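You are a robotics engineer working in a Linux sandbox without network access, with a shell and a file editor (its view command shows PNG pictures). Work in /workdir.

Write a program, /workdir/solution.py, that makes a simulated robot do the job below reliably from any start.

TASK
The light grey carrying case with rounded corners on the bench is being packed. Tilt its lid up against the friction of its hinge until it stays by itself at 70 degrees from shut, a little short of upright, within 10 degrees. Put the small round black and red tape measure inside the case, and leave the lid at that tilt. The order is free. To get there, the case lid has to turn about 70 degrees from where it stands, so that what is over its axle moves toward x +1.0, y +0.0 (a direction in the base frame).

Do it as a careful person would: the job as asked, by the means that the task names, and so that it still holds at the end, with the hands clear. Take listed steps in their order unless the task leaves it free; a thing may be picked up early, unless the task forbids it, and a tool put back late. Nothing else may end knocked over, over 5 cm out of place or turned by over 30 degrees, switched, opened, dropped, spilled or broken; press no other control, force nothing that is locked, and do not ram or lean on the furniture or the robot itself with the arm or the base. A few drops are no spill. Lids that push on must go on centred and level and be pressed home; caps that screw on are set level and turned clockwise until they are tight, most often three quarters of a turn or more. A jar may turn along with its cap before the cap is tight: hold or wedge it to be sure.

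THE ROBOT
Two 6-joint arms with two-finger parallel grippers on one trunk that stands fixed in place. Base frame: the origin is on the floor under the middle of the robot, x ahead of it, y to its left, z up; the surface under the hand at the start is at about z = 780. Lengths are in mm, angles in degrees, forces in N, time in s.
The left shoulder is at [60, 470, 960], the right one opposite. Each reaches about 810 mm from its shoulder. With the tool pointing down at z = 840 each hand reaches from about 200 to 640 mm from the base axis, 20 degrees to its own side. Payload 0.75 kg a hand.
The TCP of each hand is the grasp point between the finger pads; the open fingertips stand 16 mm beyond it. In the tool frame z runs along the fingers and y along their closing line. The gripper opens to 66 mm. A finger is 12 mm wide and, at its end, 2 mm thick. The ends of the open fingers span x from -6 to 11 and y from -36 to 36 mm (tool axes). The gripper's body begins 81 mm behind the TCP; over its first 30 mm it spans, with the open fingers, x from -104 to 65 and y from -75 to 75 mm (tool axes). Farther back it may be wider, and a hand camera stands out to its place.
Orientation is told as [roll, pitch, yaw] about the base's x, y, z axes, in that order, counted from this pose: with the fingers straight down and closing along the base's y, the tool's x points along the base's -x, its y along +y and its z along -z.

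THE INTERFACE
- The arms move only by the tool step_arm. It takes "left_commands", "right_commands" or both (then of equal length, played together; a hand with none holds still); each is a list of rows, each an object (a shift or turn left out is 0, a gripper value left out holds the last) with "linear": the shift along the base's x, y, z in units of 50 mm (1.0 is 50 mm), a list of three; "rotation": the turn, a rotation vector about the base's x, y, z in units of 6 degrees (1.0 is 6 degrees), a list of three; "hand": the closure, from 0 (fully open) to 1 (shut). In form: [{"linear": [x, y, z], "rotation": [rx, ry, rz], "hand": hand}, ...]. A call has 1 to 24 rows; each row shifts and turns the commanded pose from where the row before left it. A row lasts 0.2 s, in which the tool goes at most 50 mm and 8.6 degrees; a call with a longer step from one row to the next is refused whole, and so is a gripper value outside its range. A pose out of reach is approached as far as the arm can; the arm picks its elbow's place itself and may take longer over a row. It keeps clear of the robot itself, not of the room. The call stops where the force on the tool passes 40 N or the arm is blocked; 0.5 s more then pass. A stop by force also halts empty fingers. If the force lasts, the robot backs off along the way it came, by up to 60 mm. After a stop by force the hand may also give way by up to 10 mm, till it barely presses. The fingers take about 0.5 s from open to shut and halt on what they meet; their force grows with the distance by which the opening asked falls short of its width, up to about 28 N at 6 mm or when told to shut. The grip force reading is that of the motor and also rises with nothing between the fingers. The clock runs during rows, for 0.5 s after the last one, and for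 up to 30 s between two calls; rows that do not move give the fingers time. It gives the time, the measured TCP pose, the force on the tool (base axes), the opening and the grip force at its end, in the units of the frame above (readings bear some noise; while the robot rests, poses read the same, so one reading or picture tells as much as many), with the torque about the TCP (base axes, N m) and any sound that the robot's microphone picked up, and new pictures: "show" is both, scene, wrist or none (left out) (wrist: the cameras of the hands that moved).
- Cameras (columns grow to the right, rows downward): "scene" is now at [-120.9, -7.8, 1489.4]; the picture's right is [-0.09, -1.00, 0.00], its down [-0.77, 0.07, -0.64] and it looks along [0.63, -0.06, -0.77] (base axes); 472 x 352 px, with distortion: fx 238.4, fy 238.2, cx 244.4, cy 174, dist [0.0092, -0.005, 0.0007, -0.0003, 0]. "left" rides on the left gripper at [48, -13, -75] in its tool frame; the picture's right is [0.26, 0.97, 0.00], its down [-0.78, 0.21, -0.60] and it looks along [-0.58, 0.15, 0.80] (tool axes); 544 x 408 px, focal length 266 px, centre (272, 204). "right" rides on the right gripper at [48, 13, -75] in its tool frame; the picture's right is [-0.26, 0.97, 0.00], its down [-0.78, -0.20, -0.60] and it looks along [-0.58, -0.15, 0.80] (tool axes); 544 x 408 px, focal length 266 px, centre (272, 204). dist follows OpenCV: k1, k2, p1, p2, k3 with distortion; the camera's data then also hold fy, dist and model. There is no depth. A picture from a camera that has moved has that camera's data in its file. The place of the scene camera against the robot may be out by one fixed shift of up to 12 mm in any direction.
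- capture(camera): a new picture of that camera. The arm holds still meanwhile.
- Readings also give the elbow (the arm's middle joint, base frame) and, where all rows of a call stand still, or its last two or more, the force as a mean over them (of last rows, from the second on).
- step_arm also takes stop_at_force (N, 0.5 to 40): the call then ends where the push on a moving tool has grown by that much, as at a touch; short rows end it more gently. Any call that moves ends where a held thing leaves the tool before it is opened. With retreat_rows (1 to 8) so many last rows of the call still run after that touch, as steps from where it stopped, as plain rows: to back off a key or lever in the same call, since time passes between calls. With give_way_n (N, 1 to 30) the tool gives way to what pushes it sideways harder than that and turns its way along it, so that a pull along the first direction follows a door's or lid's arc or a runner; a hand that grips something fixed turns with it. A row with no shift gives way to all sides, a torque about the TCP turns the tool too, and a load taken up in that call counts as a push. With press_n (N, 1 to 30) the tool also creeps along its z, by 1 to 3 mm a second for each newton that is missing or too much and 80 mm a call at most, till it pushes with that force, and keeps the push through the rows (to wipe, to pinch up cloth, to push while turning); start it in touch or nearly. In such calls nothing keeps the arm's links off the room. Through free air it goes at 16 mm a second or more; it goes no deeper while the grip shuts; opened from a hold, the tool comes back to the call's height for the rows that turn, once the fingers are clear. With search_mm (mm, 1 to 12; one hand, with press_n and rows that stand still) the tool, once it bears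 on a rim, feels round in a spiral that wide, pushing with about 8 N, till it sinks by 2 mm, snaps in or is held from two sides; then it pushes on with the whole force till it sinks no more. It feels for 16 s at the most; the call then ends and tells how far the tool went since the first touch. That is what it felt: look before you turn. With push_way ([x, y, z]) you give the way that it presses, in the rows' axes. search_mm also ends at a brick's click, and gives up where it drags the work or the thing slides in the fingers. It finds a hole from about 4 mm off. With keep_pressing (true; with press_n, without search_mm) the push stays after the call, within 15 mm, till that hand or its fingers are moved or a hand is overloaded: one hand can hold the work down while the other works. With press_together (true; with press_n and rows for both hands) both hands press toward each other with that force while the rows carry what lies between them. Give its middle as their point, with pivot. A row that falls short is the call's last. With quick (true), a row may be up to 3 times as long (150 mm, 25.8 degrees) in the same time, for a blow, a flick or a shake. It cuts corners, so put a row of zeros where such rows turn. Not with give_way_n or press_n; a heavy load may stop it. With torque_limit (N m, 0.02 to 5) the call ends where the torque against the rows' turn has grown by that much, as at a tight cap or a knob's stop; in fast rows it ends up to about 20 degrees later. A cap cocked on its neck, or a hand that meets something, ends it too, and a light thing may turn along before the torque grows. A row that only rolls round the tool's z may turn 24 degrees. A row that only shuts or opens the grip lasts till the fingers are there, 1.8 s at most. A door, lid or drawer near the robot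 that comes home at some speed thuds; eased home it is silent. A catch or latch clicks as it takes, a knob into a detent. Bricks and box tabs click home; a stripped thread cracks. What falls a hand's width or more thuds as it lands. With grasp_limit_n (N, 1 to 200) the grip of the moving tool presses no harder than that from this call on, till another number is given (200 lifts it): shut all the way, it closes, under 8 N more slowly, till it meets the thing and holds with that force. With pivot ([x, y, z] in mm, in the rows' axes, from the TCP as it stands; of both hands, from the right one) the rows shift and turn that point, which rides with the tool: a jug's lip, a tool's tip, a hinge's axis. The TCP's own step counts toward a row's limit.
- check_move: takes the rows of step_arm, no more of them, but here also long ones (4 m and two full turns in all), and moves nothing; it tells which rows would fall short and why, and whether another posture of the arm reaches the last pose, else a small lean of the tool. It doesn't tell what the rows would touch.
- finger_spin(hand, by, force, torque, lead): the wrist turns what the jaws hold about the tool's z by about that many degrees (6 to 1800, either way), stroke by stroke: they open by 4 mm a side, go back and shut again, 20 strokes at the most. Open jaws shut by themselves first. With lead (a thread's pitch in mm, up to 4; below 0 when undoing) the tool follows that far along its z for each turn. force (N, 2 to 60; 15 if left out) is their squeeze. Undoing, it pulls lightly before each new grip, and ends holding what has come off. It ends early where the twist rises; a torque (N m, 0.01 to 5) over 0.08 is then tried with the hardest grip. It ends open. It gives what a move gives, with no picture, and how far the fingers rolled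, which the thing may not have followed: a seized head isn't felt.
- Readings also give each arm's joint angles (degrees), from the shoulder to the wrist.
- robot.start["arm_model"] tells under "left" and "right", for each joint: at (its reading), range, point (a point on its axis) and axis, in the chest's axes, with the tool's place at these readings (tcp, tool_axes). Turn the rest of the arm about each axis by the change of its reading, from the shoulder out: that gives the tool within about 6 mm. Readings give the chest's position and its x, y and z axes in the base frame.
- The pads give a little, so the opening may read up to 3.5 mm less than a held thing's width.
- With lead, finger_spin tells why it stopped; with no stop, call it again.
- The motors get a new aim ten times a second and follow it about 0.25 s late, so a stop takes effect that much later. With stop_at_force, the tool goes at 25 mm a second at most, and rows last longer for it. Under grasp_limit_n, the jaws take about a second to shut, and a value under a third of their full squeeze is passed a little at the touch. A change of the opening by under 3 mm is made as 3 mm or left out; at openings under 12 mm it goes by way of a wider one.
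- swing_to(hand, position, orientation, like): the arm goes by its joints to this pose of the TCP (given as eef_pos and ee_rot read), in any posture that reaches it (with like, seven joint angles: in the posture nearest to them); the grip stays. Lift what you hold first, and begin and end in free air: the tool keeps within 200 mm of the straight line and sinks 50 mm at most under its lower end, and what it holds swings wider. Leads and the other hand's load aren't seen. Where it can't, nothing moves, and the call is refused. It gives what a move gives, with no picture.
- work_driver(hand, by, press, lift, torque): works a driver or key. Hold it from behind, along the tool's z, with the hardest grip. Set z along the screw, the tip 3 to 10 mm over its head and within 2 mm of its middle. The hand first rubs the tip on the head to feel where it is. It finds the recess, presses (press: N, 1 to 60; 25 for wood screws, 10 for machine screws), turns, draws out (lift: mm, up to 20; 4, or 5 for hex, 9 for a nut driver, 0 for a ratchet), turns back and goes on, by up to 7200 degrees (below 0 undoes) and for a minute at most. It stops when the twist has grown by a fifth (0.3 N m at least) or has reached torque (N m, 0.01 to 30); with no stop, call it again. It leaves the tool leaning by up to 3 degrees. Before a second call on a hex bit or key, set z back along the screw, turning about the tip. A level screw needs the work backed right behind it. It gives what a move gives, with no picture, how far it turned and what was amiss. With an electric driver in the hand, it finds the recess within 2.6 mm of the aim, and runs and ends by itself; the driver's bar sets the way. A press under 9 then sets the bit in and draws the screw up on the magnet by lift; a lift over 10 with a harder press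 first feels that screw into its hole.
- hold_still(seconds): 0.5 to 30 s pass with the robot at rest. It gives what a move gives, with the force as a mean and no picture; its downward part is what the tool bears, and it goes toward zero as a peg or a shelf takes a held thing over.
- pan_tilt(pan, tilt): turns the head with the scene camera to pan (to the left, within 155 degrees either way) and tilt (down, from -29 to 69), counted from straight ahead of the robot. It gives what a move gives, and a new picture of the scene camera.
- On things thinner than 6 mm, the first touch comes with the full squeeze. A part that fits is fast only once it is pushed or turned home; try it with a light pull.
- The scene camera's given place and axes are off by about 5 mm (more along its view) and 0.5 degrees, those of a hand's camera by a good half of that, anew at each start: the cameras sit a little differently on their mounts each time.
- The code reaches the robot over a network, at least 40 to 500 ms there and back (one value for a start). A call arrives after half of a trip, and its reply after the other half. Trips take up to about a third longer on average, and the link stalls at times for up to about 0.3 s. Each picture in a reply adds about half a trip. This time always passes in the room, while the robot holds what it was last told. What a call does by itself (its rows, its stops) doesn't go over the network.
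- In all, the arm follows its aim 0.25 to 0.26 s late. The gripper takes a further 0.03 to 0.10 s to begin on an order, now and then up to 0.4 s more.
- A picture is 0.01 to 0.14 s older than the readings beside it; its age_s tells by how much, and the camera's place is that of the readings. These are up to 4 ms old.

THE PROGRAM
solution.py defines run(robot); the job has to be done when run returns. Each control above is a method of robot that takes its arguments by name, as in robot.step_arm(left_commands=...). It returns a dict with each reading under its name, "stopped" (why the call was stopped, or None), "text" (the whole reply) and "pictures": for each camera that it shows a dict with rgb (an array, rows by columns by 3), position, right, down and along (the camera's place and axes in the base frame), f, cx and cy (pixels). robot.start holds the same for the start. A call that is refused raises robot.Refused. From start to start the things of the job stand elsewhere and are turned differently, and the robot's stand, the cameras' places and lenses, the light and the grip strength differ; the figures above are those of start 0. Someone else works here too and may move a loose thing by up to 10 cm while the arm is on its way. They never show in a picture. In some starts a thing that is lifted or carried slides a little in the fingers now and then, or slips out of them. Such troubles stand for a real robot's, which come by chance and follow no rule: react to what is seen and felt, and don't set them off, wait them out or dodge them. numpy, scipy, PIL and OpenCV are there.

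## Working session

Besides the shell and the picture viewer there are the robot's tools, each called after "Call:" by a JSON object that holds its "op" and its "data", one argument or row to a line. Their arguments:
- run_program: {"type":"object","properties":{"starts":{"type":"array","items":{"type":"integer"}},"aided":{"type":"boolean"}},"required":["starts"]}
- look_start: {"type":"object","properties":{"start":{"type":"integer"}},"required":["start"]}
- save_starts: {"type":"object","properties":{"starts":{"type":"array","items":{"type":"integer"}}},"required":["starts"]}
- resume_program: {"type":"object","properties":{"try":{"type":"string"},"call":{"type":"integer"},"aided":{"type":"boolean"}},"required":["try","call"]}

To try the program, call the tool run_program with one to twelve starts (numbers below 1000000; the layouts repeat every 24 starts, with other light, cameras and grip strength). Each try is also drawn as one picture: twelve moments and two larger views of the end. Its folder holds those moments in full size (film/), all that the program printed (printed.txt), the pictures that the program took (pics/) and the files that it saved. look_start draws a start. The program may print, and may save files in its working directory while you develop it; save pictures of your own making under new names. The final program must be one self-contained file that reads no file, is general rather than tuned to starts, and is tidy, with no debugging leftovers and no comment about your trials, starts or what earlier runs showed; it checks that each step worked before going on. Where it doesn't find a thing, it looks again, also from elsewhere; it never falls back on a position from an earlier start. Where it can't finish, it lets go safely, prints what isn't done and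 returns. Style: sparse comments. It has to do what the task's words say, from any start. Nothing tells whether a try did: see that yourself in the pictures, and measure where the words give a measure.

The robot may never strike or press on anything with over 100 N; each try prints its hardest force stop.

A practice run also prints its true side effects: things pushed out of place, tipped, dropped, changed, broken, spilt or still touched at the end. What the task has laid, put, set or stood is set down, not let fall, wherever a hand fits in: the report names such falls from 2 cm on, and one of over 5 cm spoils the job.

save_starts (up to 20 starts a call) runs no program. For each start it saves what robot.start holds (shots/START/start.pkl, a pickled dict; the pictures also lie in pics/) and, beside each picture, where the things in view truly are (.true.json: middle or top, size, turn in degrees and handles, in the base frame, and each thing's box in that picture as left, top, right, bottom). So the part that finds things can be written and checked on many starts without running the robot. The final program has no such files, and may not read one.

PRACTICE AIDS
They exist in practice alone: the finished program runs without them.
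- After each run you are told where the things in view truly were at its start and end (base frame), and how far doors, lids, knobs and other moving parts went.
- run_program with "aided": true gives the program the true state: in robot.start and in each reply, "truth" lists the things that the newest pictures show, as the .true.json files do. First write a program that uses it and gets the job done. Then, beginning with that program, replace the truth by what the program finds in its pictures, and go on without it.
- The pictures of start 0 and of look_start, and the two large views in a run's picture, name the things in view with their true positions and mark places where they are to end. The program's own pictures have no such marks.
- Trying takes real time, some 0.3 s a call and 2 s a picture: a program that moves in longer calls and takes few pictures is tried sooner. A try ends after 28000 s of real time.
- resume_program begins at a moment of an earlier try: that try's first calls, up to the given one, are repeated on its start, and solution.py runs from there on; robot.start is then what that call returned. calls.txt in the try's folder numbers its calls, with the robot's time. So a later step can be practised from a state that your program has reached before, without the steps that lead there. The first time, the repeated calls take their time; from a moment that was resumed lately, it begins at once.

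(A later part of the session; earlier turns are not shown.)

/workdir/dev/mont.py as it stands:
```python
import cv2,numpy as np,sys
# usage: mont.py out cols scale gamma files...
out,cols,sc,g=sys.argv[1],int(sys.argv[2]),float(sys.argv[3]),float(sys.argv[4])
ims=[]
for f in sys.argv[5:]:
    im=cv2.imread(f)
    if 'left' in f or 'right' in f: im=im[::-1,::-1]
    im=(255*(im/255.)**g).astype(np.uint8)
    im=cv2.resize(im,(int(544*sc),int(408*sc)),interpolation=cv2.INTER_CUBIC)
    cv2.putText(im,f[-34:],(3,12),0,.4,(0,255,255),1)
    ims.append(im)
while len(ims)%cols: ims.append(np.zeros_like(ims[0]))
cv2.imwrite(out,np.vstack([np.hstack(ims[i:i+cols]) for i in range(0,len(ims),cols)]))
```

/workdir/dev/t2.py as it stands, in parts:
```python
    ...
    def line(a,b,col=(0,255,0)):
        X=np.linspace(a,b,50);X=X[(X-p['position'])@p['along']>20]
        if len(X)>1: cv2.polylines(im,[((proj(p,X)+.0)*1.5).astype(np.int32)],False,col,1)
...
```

View /workdir/dev/v.png

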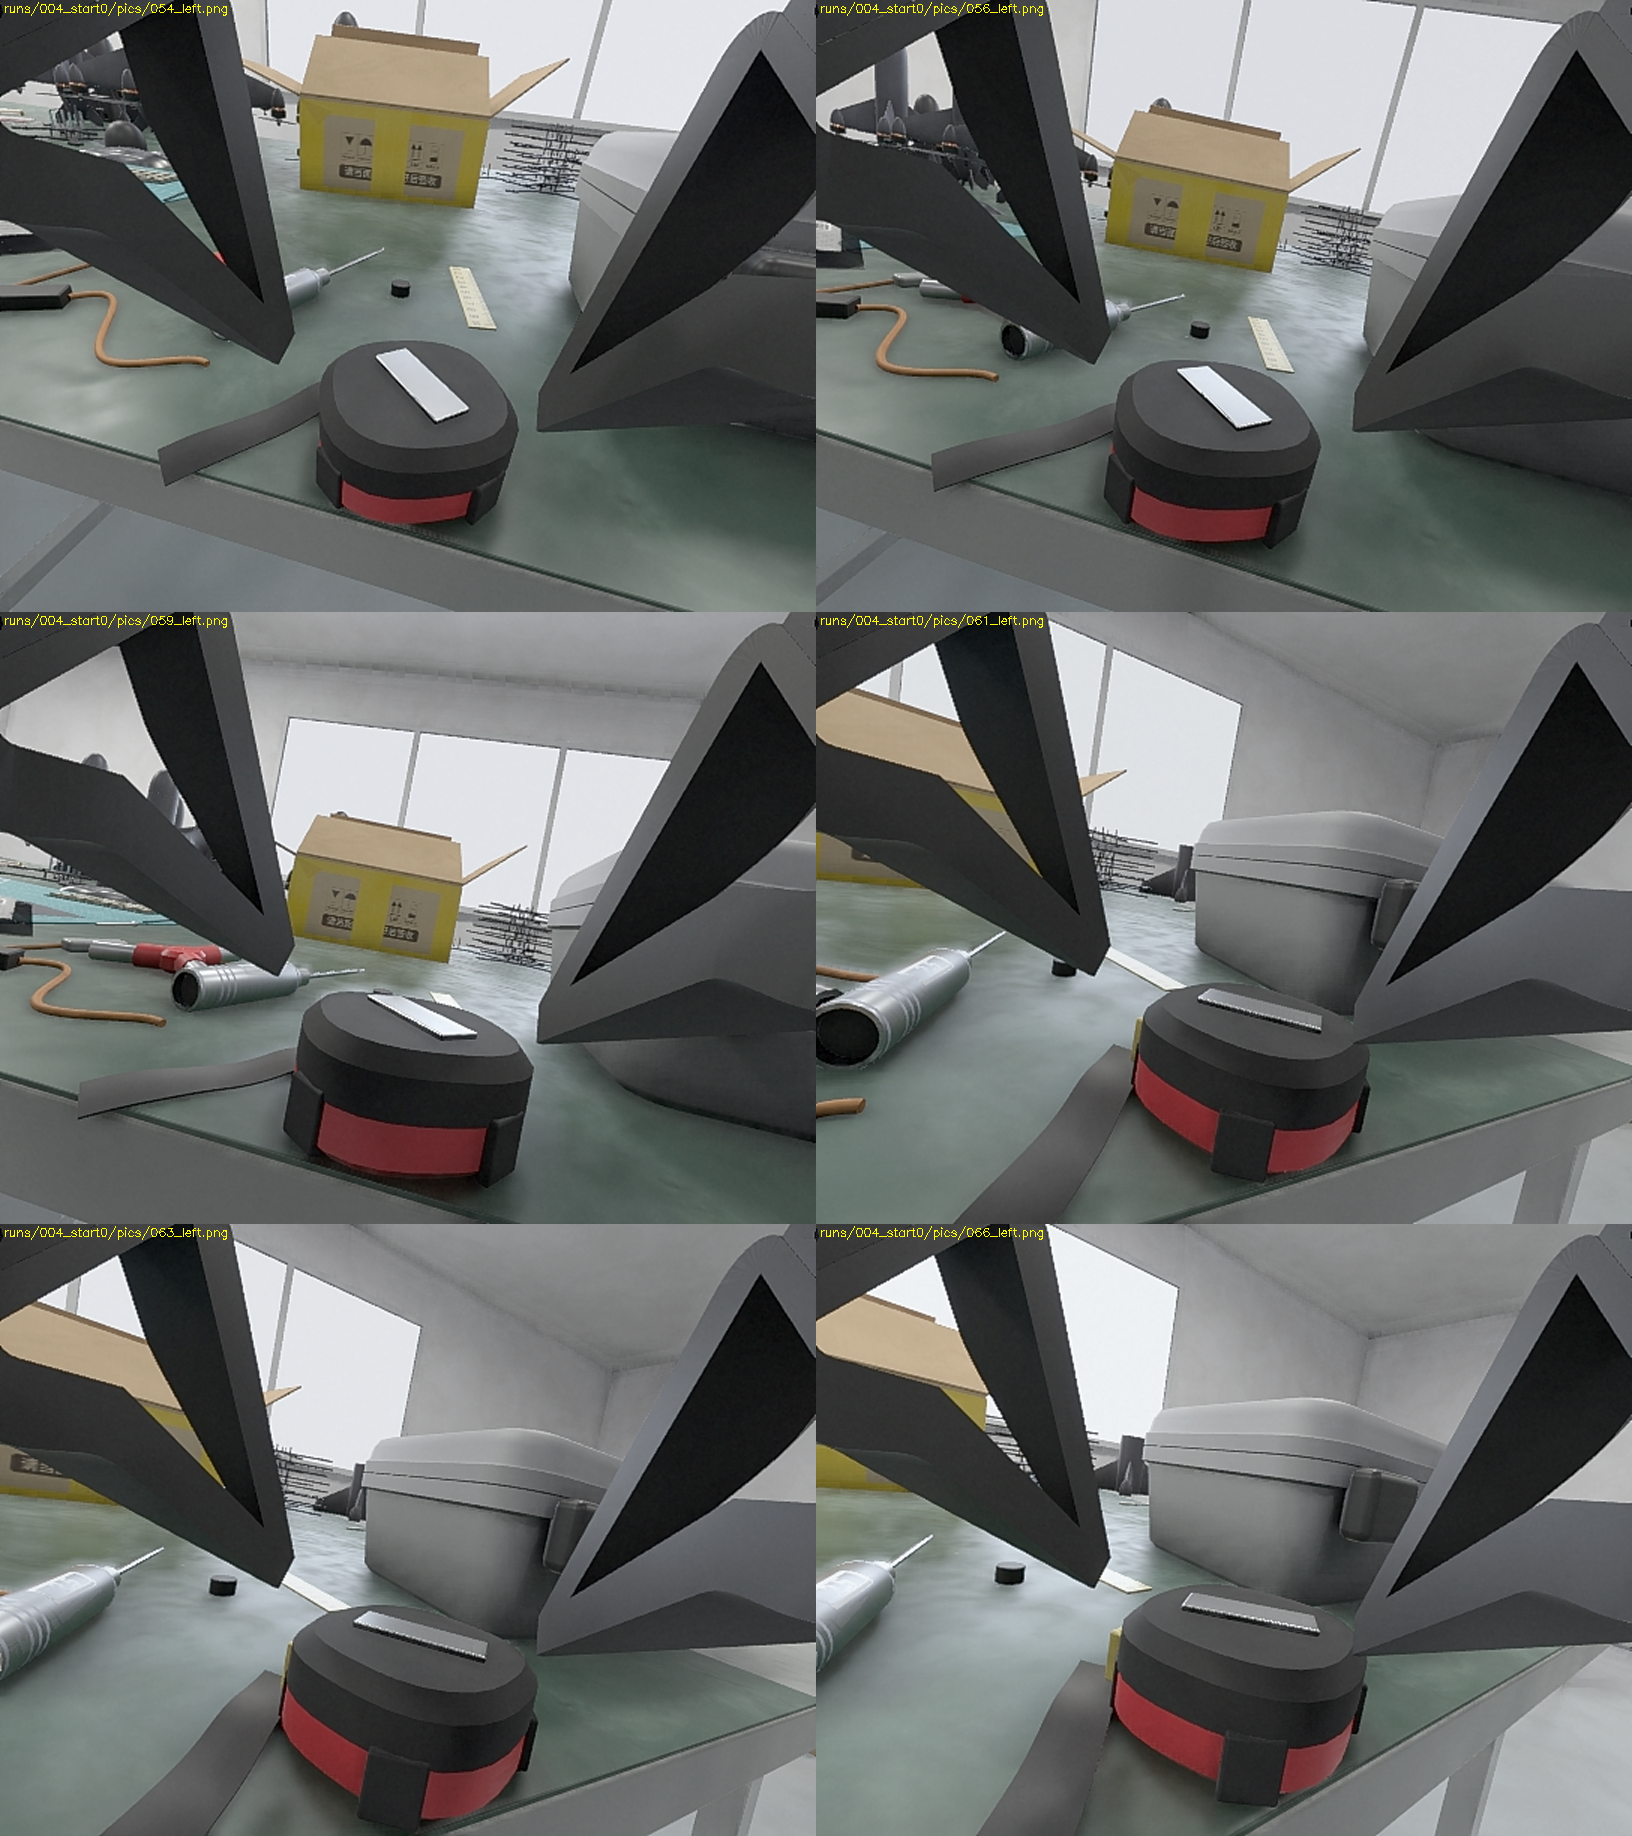

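View /workdir/dev/v2.png

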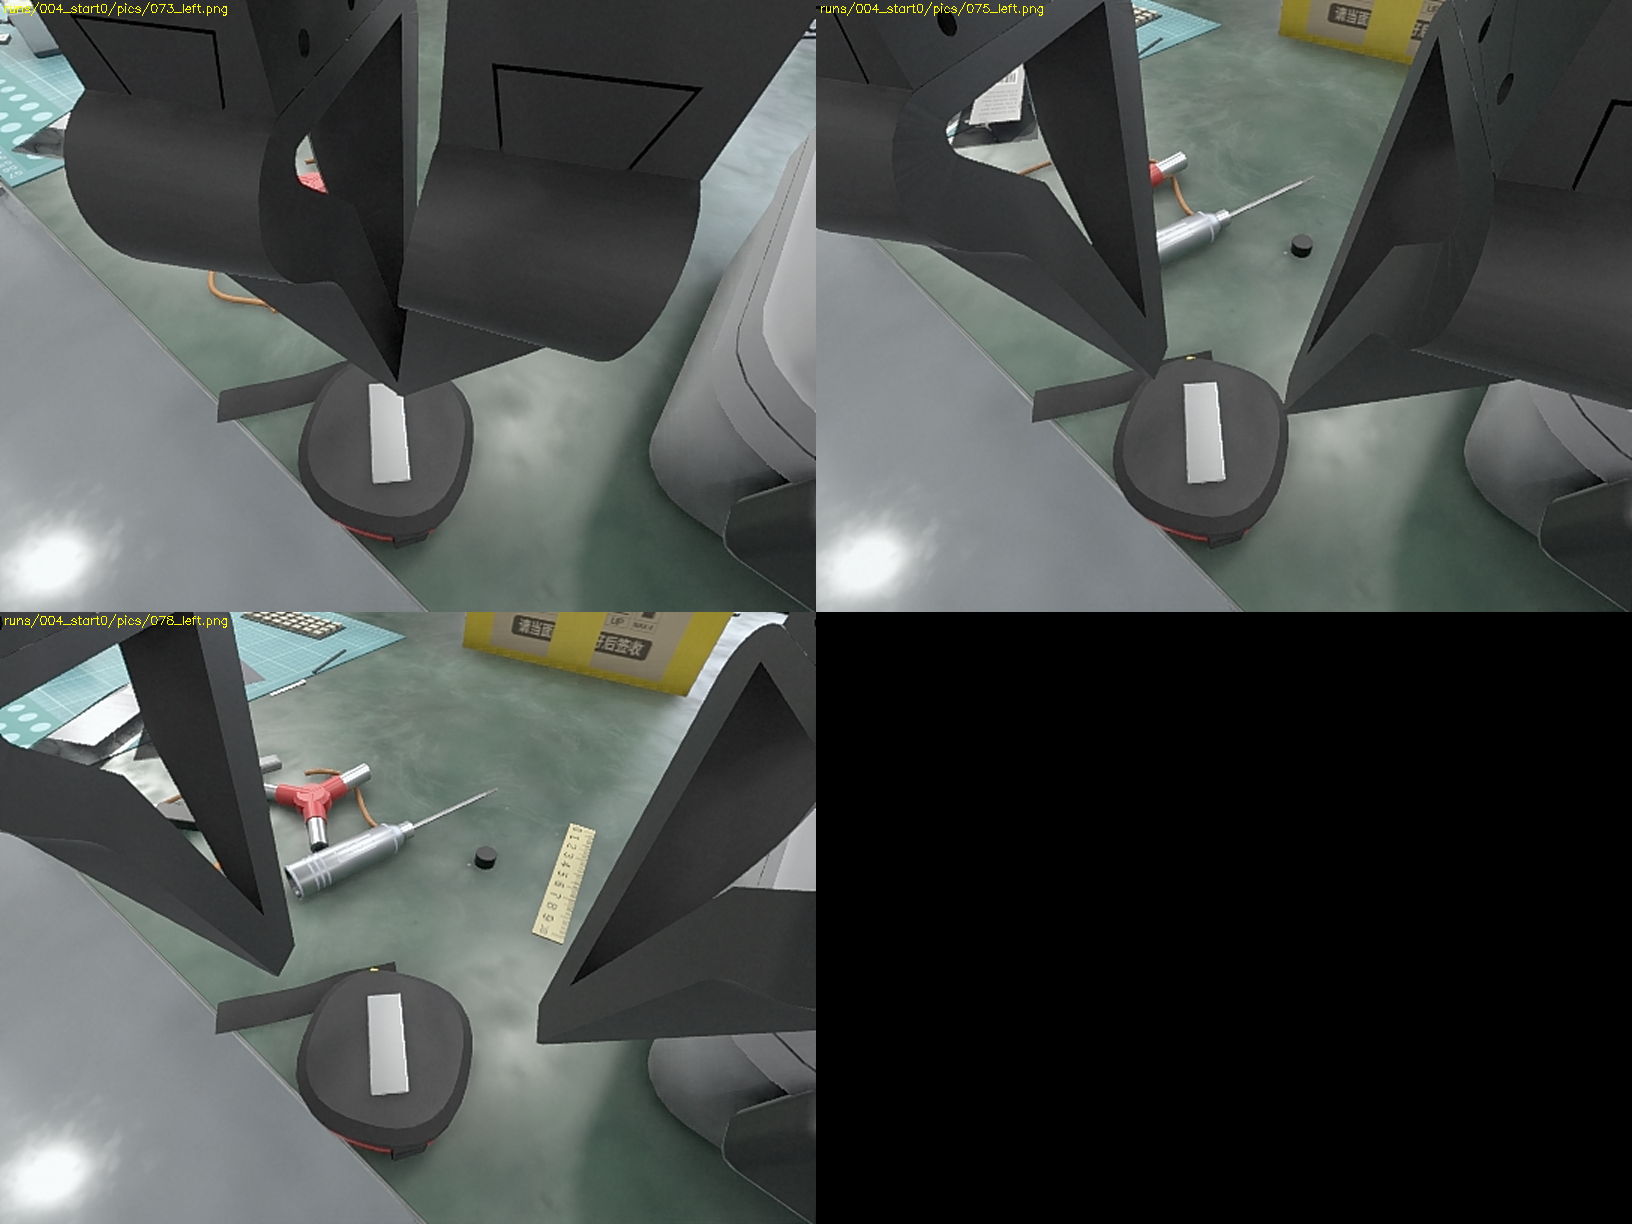

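```bash
cd /workdir; cat > dev/base.py <<'E'
import numpy as np, cv2, pickle
from scipy.spatial.transform import Rotation as Rot
np.set_printoptions(precision=1,suppress=True,linewidth=200)
R0=np.diag([-1.,1,-1])
def rpy(r): return Rot.from_euler('xyz',r,degrees=True).as_matrix()@R0
def torpy(R): return Rot.from_matrix(R@R0.T).as_euler('xyz',degrees=True)
LOG=[]
class Bot:
    def __init__(s,robot):
        s.r=robot; s.last=robot.start; LOG.append(('start',robot.start))
        s.cmd={k:s.pose(k) for k in('left','right')}; s.truth={}; s.upd(robot.start)
    def upd(s,r):
        for t in r.get('truth') or []: s.truth[t['name']]=t
    def pose(s,side): return np.array(s.last[side+'_eef_pos']),rpy(s.last[side+'_ee_rot'])
    def note(s,side,tag=''):
        L=s.last
        print(tag,'t',L['time'],side,'cmd',s.cmd[side][0],L[side+'_eef_pos'],L[side+'_ee_rot'],'F',L[side+'_contact_force'],'w',L[side+'_width'],L[side+'_grip_force'],'q',L[side+'_joint angles'],L['stopped'],[l for l in L['text'].split('\n') if not l.startswith(('left_','right_','time','chest','head','left joints','right joints'))])
    def step(s,side,rows,tag='',**kw):
        s.last=s.r.step_arm(**{side+'_commands':rows},**kw); LOG.append((tag,s.last)); s.upd(s.last)
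        p,R=s.cmd[side]
        for r in rows:
            p=p+50*np.array(r.get('linear',[0,0,0]));R=Rot.from_rotvec(6*np.array(r.get('rotation',[0,0,0.])),degrees=True).as_matrix()@R
        s.cmd[side]=(p,R)
        s.note(side,tag)
        if s.last['stopped'] or 'out of reach' in s.last['text']: s.cmd[side]=s.pose(side)
        return s.last
    def path(s,side,poses,v=30,w=7,hand=None,tag='',**kw):
        p0,Ra=s.cmd[side];rows=[]
        for p,R in poses:
            R=Ra if R is None else R;p=np.array(p,float)
            dp=p-p0; dr=Rot.from_matrix(R@Ra.T).as_rotvec(degrees=True)
            n=int(np.ceil(max(np.linalg.norm(dp)/v,np.linalg.norm(dr)/w,1)))
            row={'linear':list(dp/n/50),'rotation':list(dr/n/6)}
            if hand is not None: row['hand']=hand
            rows+=[row]*n;p0,Ra=p,R
        for i in range(0,len(rows),24):
            s.step(side,rows[i:i+24],tag,**kw)
            if s.last['stopped']: break
        return s.last
    def move(s,side,p,R=None,**kw): return s.path(side,[(p,R)],**kw)
    def cap(s,c,tag=''):
        r=s.r.capture(camera=c); LOG.append((tag,r)); s.upd(r); return r['pictures'][c]
def dump():
    pickle.dump(LOG,open('log.pkl','wb'))
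E
cat > dev/e3.py <<'E'
def run(robot):
    b=Bot(robot)
    try:
        lid=b.truth['case lid'];piv=np.array(lid['pivot'])
        R=rpy([0,-65,15]);tip=np.array([-6,0,16.])
        def at(th,r,h):
            c,s=np.cos(np.radians(th)),np.sin(np.radians(th))
            return piv+[-r*c+h*s,0,r*s+h*c]-R@tip
        b.move('right',at(0,270,70),R,hand=.6)
        b.move('right',at(0,250,-10),R,v=15);b.cap('right')
        b.move('right',at(0,232,-10),R,v=5);b.cap('right')
        for r in (226,222,218,214,210):
            b.move('right',at(0,r,-10),R,v=3);b.cap('right')
        for th in (3,6,10,15,20,30):
            b.move('right',at(th,210,-10),R,v=4);b.cap('right');print(b.truth['case lid'],b.truth['grey carrying case'])
        b.move('right',at(27,260,-20),R,v=10);b.cap('right');b.cap('scene');print(b.truth['case lid'],b.truth['grey carrying case'])
    finally: dump()
E
cat dev/base.py dev/e3.py > solution.py
```

```text
(no output)
```

Call:
{"op": "run_program", "data": {
  "starts": [0],
  "aided": true
}}

```text
start 0: the program ran to its end; ended at 34 s after 30 calls; force stops 0; side effects: none; picture: runs/005_start0/film.png
truly, at the start (base frame, mm): case lid middle [492.0, -90.0, 894.0], turned to -0.0 degrees (shut 0.0, open 105.0); tape measure middle [337.0, 144.0, 795.0], turned -155.0 degrees; regulator lead middle [370.0, 407.0, 782.0]; receiver module middle [371.0, 368.0, 784.0], turned 120.0 degrees; antistatic bag middle [431.0, 540.0, 786.0], turned 180.0 degrees; antistatic bag middle [460.0, 497.0, 788.0], turned 180.0 degrees; grey carrying case middle [483.0, -90.0, 824.0], turned 0.0 degrees; voltage regulator middle [447.0, 376.0, 784.0], turned 160.0 degrees; receiver lead middle [365.0, 302.0, 782.0]
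truly, at the end (base frame, mm): case lid middle [497.0, -90.0, 894.0], turned to -0.0 degrees (shut 0.0, open 105.0); tape measure middle [337.0, 144.0, 795.0], turned -155.0 degrees; grey carrying case middle [488.0, -90.0, 824.0], turned 0.0 degrees; short ruler middle [504.0, 134.0, 781.0], turned -166.0 degrees; battery strap middle [338.0, 196.0, 781.0], its own corners [[381.0, 177.0, 781.0], [306.0, 229.0, 781.0], [296.0, 217.0, 779.0], [371.0, 165.0, 781.0]], 100% lying open; rubber bung middle [479.0, 182.0, 784.0], turned 180.0 degrees; silver hex driver middle [462.0, 234.0, 790.0], turned -14.0 degrees; fuselage shell middle [655.0, -292.0, 848.0], turned -152.0 degrees; regulator lead middle [370.0, 407.0, 782.0]; receiver module middle [371.0, 368.0, 784.0], turned 120.0 degrees; antistatic bag middle [431.0, 540.0, 786.0], turned 180.0 degrees; antistatic bag middle [460.0, 497.0, 788.0], turned 180.0 degrees; receiver lead middle [365.0, 302.0, 782.0]; voltage regulator middle [447.0, 376.0, 784.0], turned 160.0 degrees; three-way socket wrench middle [439.0, 316.0, 788.0], turned 112.0 degrees
truly, parts that move: case lid turns from 0 (shut) to 105 (open) degrees: -0 at the start, -0 to 23.1 on the way, -0 at the end
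3, 23.7, 0.0, 120.4, -104.7, 46.6, 138.4] None []
{'name': 'case lid', 'centre': [496.0, -91.0, 902.0], 'handles': [[382.0, -91.0, 891.0]], 'moves': 'turns', 'axis': [-0.01, 1.0, 0.0], 'pivot': [605.0, -90.0, 868.0], 'now': 4.0, 'shut_open': [0.0, 105.0]} {'name': 'grey carrying case', 'centre': [485.0, -91.0, 824.0], 'size': [231.0, 309.0, 88.0], 'yaw': 0.0, 'tilt': 0, 'foot_top_z': [780.0, 868.0]}
 t 24.2 right cmd [382.1 -94.4 914. ] [370.4, -98.1, 896.2] [-4.0, -63.3, 19.8] F [-8.9, -3.6, -11.2] w 25.9 0.1 q [66.9, 21.1, 0.0, 119.8, -101.8, 45.7, 134.2] None []
{'name': 'case lid', 'centre': [499.0, -91.0, 911.0], 'handles': [[385.0, -91.0, 908.0]], 'moves': 'turns', 'axis': [-0.01, 1.0, 0.0], 'pivot': [605.0, -90.0, 868.0], 'now': 8.5, 'shut_open': [0.0, 105.0]} {'name': 'grey carrying case', 'centre': [485.0, -91.0, 824.0], 'size': [231.0, 309.0, 88.0], 'yaw': 0.0, 'tilt': 0, 'foot_top_z': [780.0, 868.0]}
 t 26.5 right cmd [386.8 -94.4 931.8] [375.0, -97.4, 913.5] [-3.9, -63.4, 19.8] F [-9.4, -4.1, -9.1] w 25.9 0.1 q [66.3, 18.8, 0.0, 118.9, -99.5, 44.7, 130.1] None []
{'name': 'case lid', 'centre': [504.0, -90.0, 919.0], 'handles': [[390.0, -91.0, 926.0]], 'moves': 'turns', 'axis': [-0.01, 1.0, 0.0], 'pivot': [606.0, -90.0, 868.0], 'now': 13.1, 'shut_open': [0.0, 105.0]} {'name': 'grey carrying case', 'centre': [486.0, -90.0, 824.0], 'size': [231.0, 309.0, 88.0], 'yaw': 0.0, 'tilt': 0, 'foot_top_z': [780.0, 868.0]}
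 t 29.9 right cmd [400.7 -94.4 965.7] [391.5, -95.1, 948.9] [-3.9, -63.5, 19.8] F [-7.2, -1.7, -8.9] w 25.9 0.1 q [64.1, 15.3, 0.0, 115.5, -94.1, 42.3, 120.4] None []
{'name': 'case lid', 'centre': [516.0, -90.0, 936.0], 'handles': [[405.0, -91.0, 962.0]], 'moves': 'turns', 'axis': [-0.01, 1.0, 0.0], 'pivot': [608.0, -89.0, 868.0], 'now': 23.1, 'shut_open': [0.0, 105.0]} {'name': 'grey carrying case', 'centre': [488.0, -90.0, 824.0], 'size': [231.0, 309.0, 88.0], 'yaw': 0.0, 'tilt': 0, 'foot_top_z': [780.0, 868.0]}
 t 32.6 right cmd [346.8 -94.4 969.5] [345.2, -95.3, 960.0] [-3.2, -64.4, 18.7] F [7.2, 13.5, -6.0] w 25.9 0.2 q [71.2, 11.6, 0.0, 119.1, -90.0, 48.4, 121.2] None ['heard: thud']
{'name': 'case lid', 'centre': [497.0, -90.0, 894.0], 'handles': [[384.0, -91.0, 875.0]], 'moves': 'turns', 'axis': [-0.01, 1.0, 0.0], 'pivot': [608.0, -89.0, 868.0], 'now': -0.0, 'shut_open': [0.0, 105.0]} {'name': 'grey carrying case', 'centre': [488.0, -90.0, 824.0], 'size': [231.0, 309.0, 88.0], 'yaw': 0.0, 'tilt': 0, 'foot_top_z': [780.0, 868.0]}
```

```bash
cd /workdir; grep -v "^{" runs/005_start0/printed.txt;  P=runs/005_start0/pics; F=($(ls $P/*right.png)); python3 dev/mont.py dev/v.png 3 1 0.6 ${F[@]:1:15}
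```

```text
 t 2.7 right cmd [317.5 -94.4 939.3] [315.3, -95.7, 943.2] [1.3, -64.9, 14.1] F [2.9, 3.5, 5.0] w 25.9 0.0 q [76.1, 12.6, 0.0, 122.4, -91.0, 52.0, 129.1] None []
 t 4.8 right cmd [337.5 -94.4 859.3] [332.7, -98.7, 860.5] [-1.1, -64.8, 16.8] F [-4.1, -10.3, 5.2] w 25.9 0.1 q [73.0, 25.9, 0.0, 123.5, -104.8, 52.0, 146.4] None []
 t 6.9 right cmd [355.5 -94.4 859.3] [350.7, -99.7, 860.8] [-0.9, -65.0, 16.4] F [-6.3, -11.7, 5.9] w 25.9 0.1 q [70.2, 26.5, 0.0, 122.3, -107.1, 50.7, 146.4] None []
 t 8.7 right cmd [361.5 -94.4 859.3] [355.7, -100.8, 861.2] [-1.0, -65.0, 16.5] F [-5.8, -10.8, 5.8] w 25.9 0.1 q [69.3, 26.5, 0.0, 122.1, -107.8, 50.3, 146.4] None []
 t 10.4 right cmd [365.5 -94.4 859.3] [359.8, -101.0, 860.5] [-1.4, -65.0, 17.0] F [-6.1, -10.1, 6.2] w 25.9 0.1 q [68.6, 26.7, 0.0, 121.9, -108.5, 49.9, 146.3] None []
 t 12.2 right cmd [369.5 -94.4 859.3] [364.7, -100.9, 860.5] [-0.9, -65.0, 16.4] F [-6.4, -10.7, 5.3] w 25.9 0.1 q [67.9, 26.9, 0.0, 121.4, -109.0, 49.4, 146.3] None []
 t 14.0 right cmd [373.5 -94.4 859.3] [366.6, -100.5, 859.6] [-1.1, -64.8, 16.9] F [-8.4, -10.8, 5.4] w 25.9 0.0 q [67.5, 27.1, 0.0, 121.3, -109.5, 49.0, 146.3] None []
 t 15.8 right cmd [377.5 -94.4 859.3] [367.0, -97.3, 858.7] [-0.8, -64.6, 17.0] F [-11.3, -11.1, 5.2] w 25.5 0.2 q [67.5, 27.4, 0.0, 120.8, -109.6, 48.5, 146.2] None []
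 t 17.8 right cmd [377.3 -94.4 870.3] [367.2, -99.2, 856.5] [-3.7, -63.8, 19.7] F [-8.3, -5.5, -6.2] w 25.9 0.1 q [67.4, 27.4, 0.0, 120.7, -108.6, 48.1, 144.2] None []
 t 19.7 right cmd [377.6 -94.4 881.3] [366.7, -99.3, 862.5] [-4.1, -63.3, 19.9] F [-5.7, 0.0, -12.2] w 25.9 0.0 q [67.4, 26.2, 0.0, 120.6, -106.8, 47.3, 141.9] None []
 t 21.9 right cmd [379.  -94.4 895.9] [367.9, -98.7, 878.1] [-4.3, -63.3, 20.3] F [-7.5, -3.2, -10.1] w 25.5 0.1 q [67.3, 23.7, 0.0, 120.4, -104.7, 46.6, 138.4] None []
 t 24.2 right cmd [382.1 -94.4 914. ] [370.4, -98.1, 896.2] [-4.0, -63.3, 19.8] F [-8.9, -3.6, -11.2] w 25.9 0.1 q [66.9, 21.1, 0.0, 119.8, -101.8, 45.7, 134.2] None []
 t 26.5 right cmd [386.8 -94.4 931.8] [375.0, -97.4, 913.5] [-3.9, -63.4, 19.8] F [-9.4, -4.1, -9.1] w 25.9 0.1 q [66.3, 18.8, 0.0, 118.9, -99.5, 44.7, 130.1] None []
 t 29.9 right cmd [400.7 -94.4 965.7] [391.5, -95.1, 948.9] [-3.9, -63.5, 19.8] F [-7.2, -1.7, -8.9] w 25.9 0.1 q [64.1, 15.3, 0.0, 115.5, -94.1, 42.3, 120.4] None []
 t 32.6 right cmd [346.8 -94.4 969.5] [345.2, -95.3, 960.0] [-3.2, -64.4, 18.7] F [7.2, 13.5, -6.0] w 25.9 0.2 q [71.2, 11.6, 0.0, 119.1, -90.0, 48.4, 121.2] None ['heard: thud']
```

View /workdir/dev/v.png

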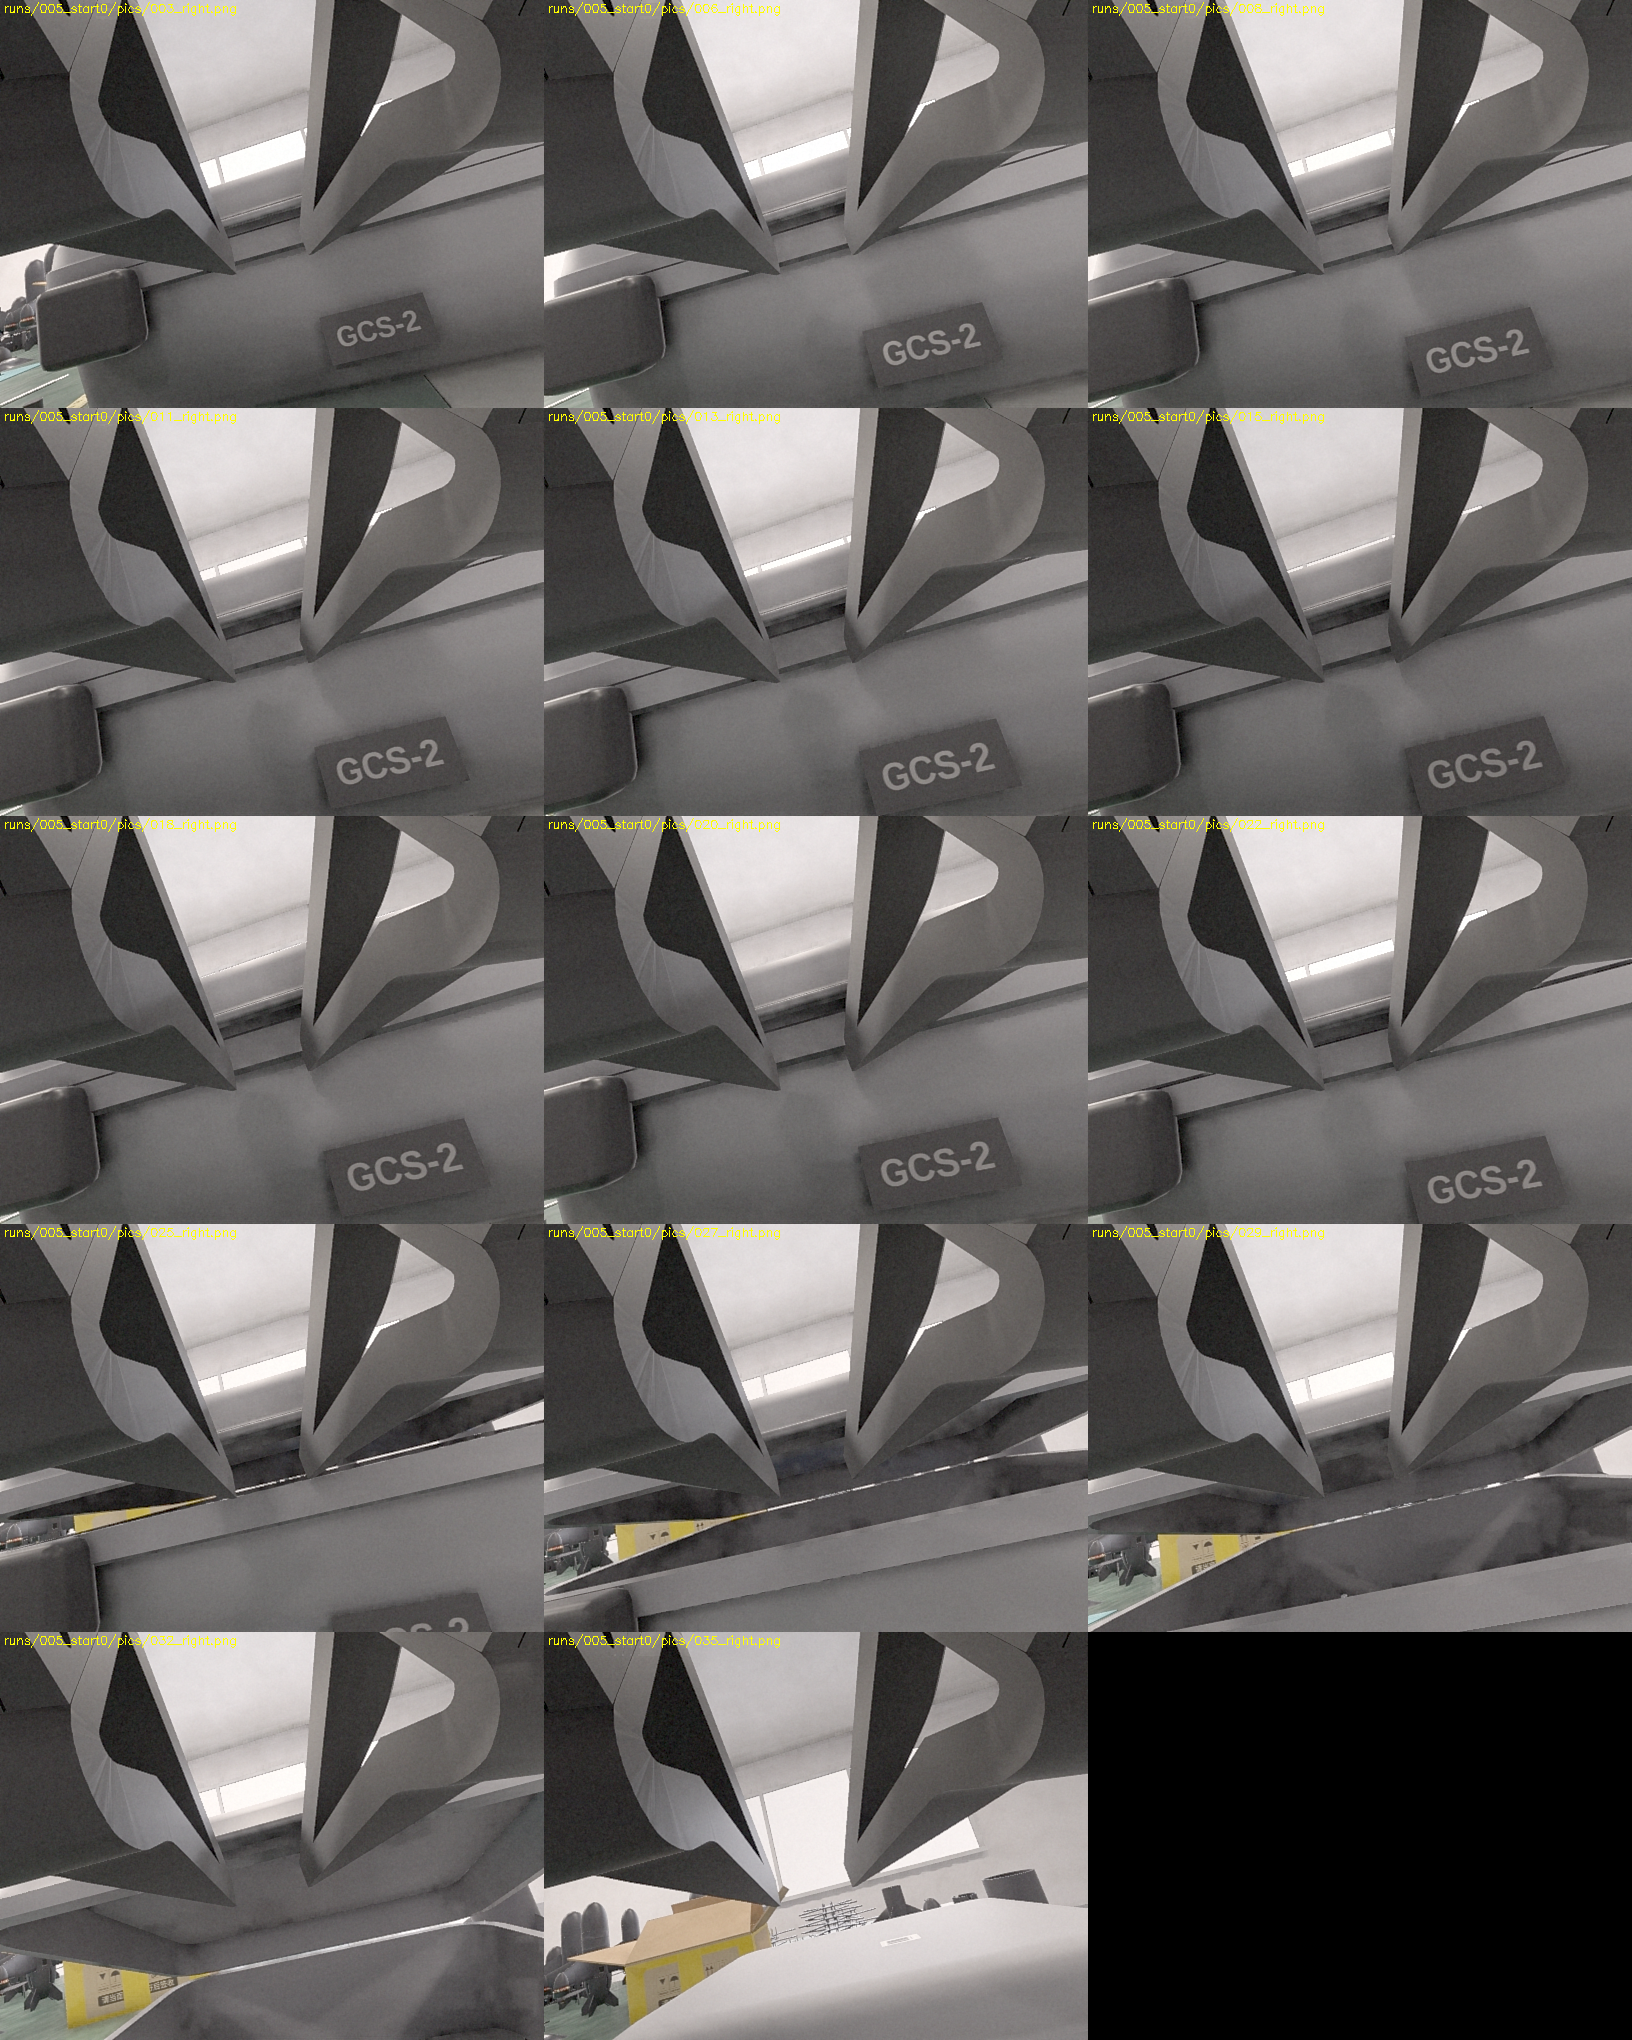

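```bash
cd /workdir; cat > dev/crop.py <<'E'
import cv2,numpy as np,sys
def crop(f,x0,y0,w,h,s,g=.6,step=10):
    im=cv2.imread(f) if isinstance(f,str) else f[:,:,::-1]
    M=np.array([[s,0,-x0*s],[0,s,-y0*s]],float)
    im=cv2.warpAffine(im,M,(int(w*s),int(h*s)),flags=cv2.INTER_CUBIC)
    im=(255*(im/255.)**g).astype(np.uint8)
    for x in range((x0+step-1)//step*step,x0+w,step):
        cv2.line(im,(int((x-x0)*s),0),(int((x-x0)*s),6),(0,255,255))
        if x%(2*step)==0: cv2.putText(im,str(x),(int((x-x0)*s)-10,17),0,.35,(0,255,255))
    for y in range((y0+step-1)//step*step,y0+h,step):
        cv2.line(im,(0,int((y-y0)*s)),(6,int((y-y0)*s)),(0,255,255))
        if y%(2*step)==0: cv2.putText(im,str(y),(8,int((y-y0)*s)+4),0,.35,(0,255,255))
    return im
E
python3 - <<'E'
import sys;sys.path.insert(0,'/workdir/dev')
from crop import *
P='/workdir/runs/'
a=crop(P+'004_start0/pics/078_left.png',0,0,544,408,3,.45,20)
cv2.imwrite('/workdir/dev/v.png',a)
a=crop(P+'004_start0/pics/075_left.png',0,0,544,408,3,.45,20)
cv2.imwrite('/workdir/dev/v2.png',a)
E
```

```text
(no output)
```

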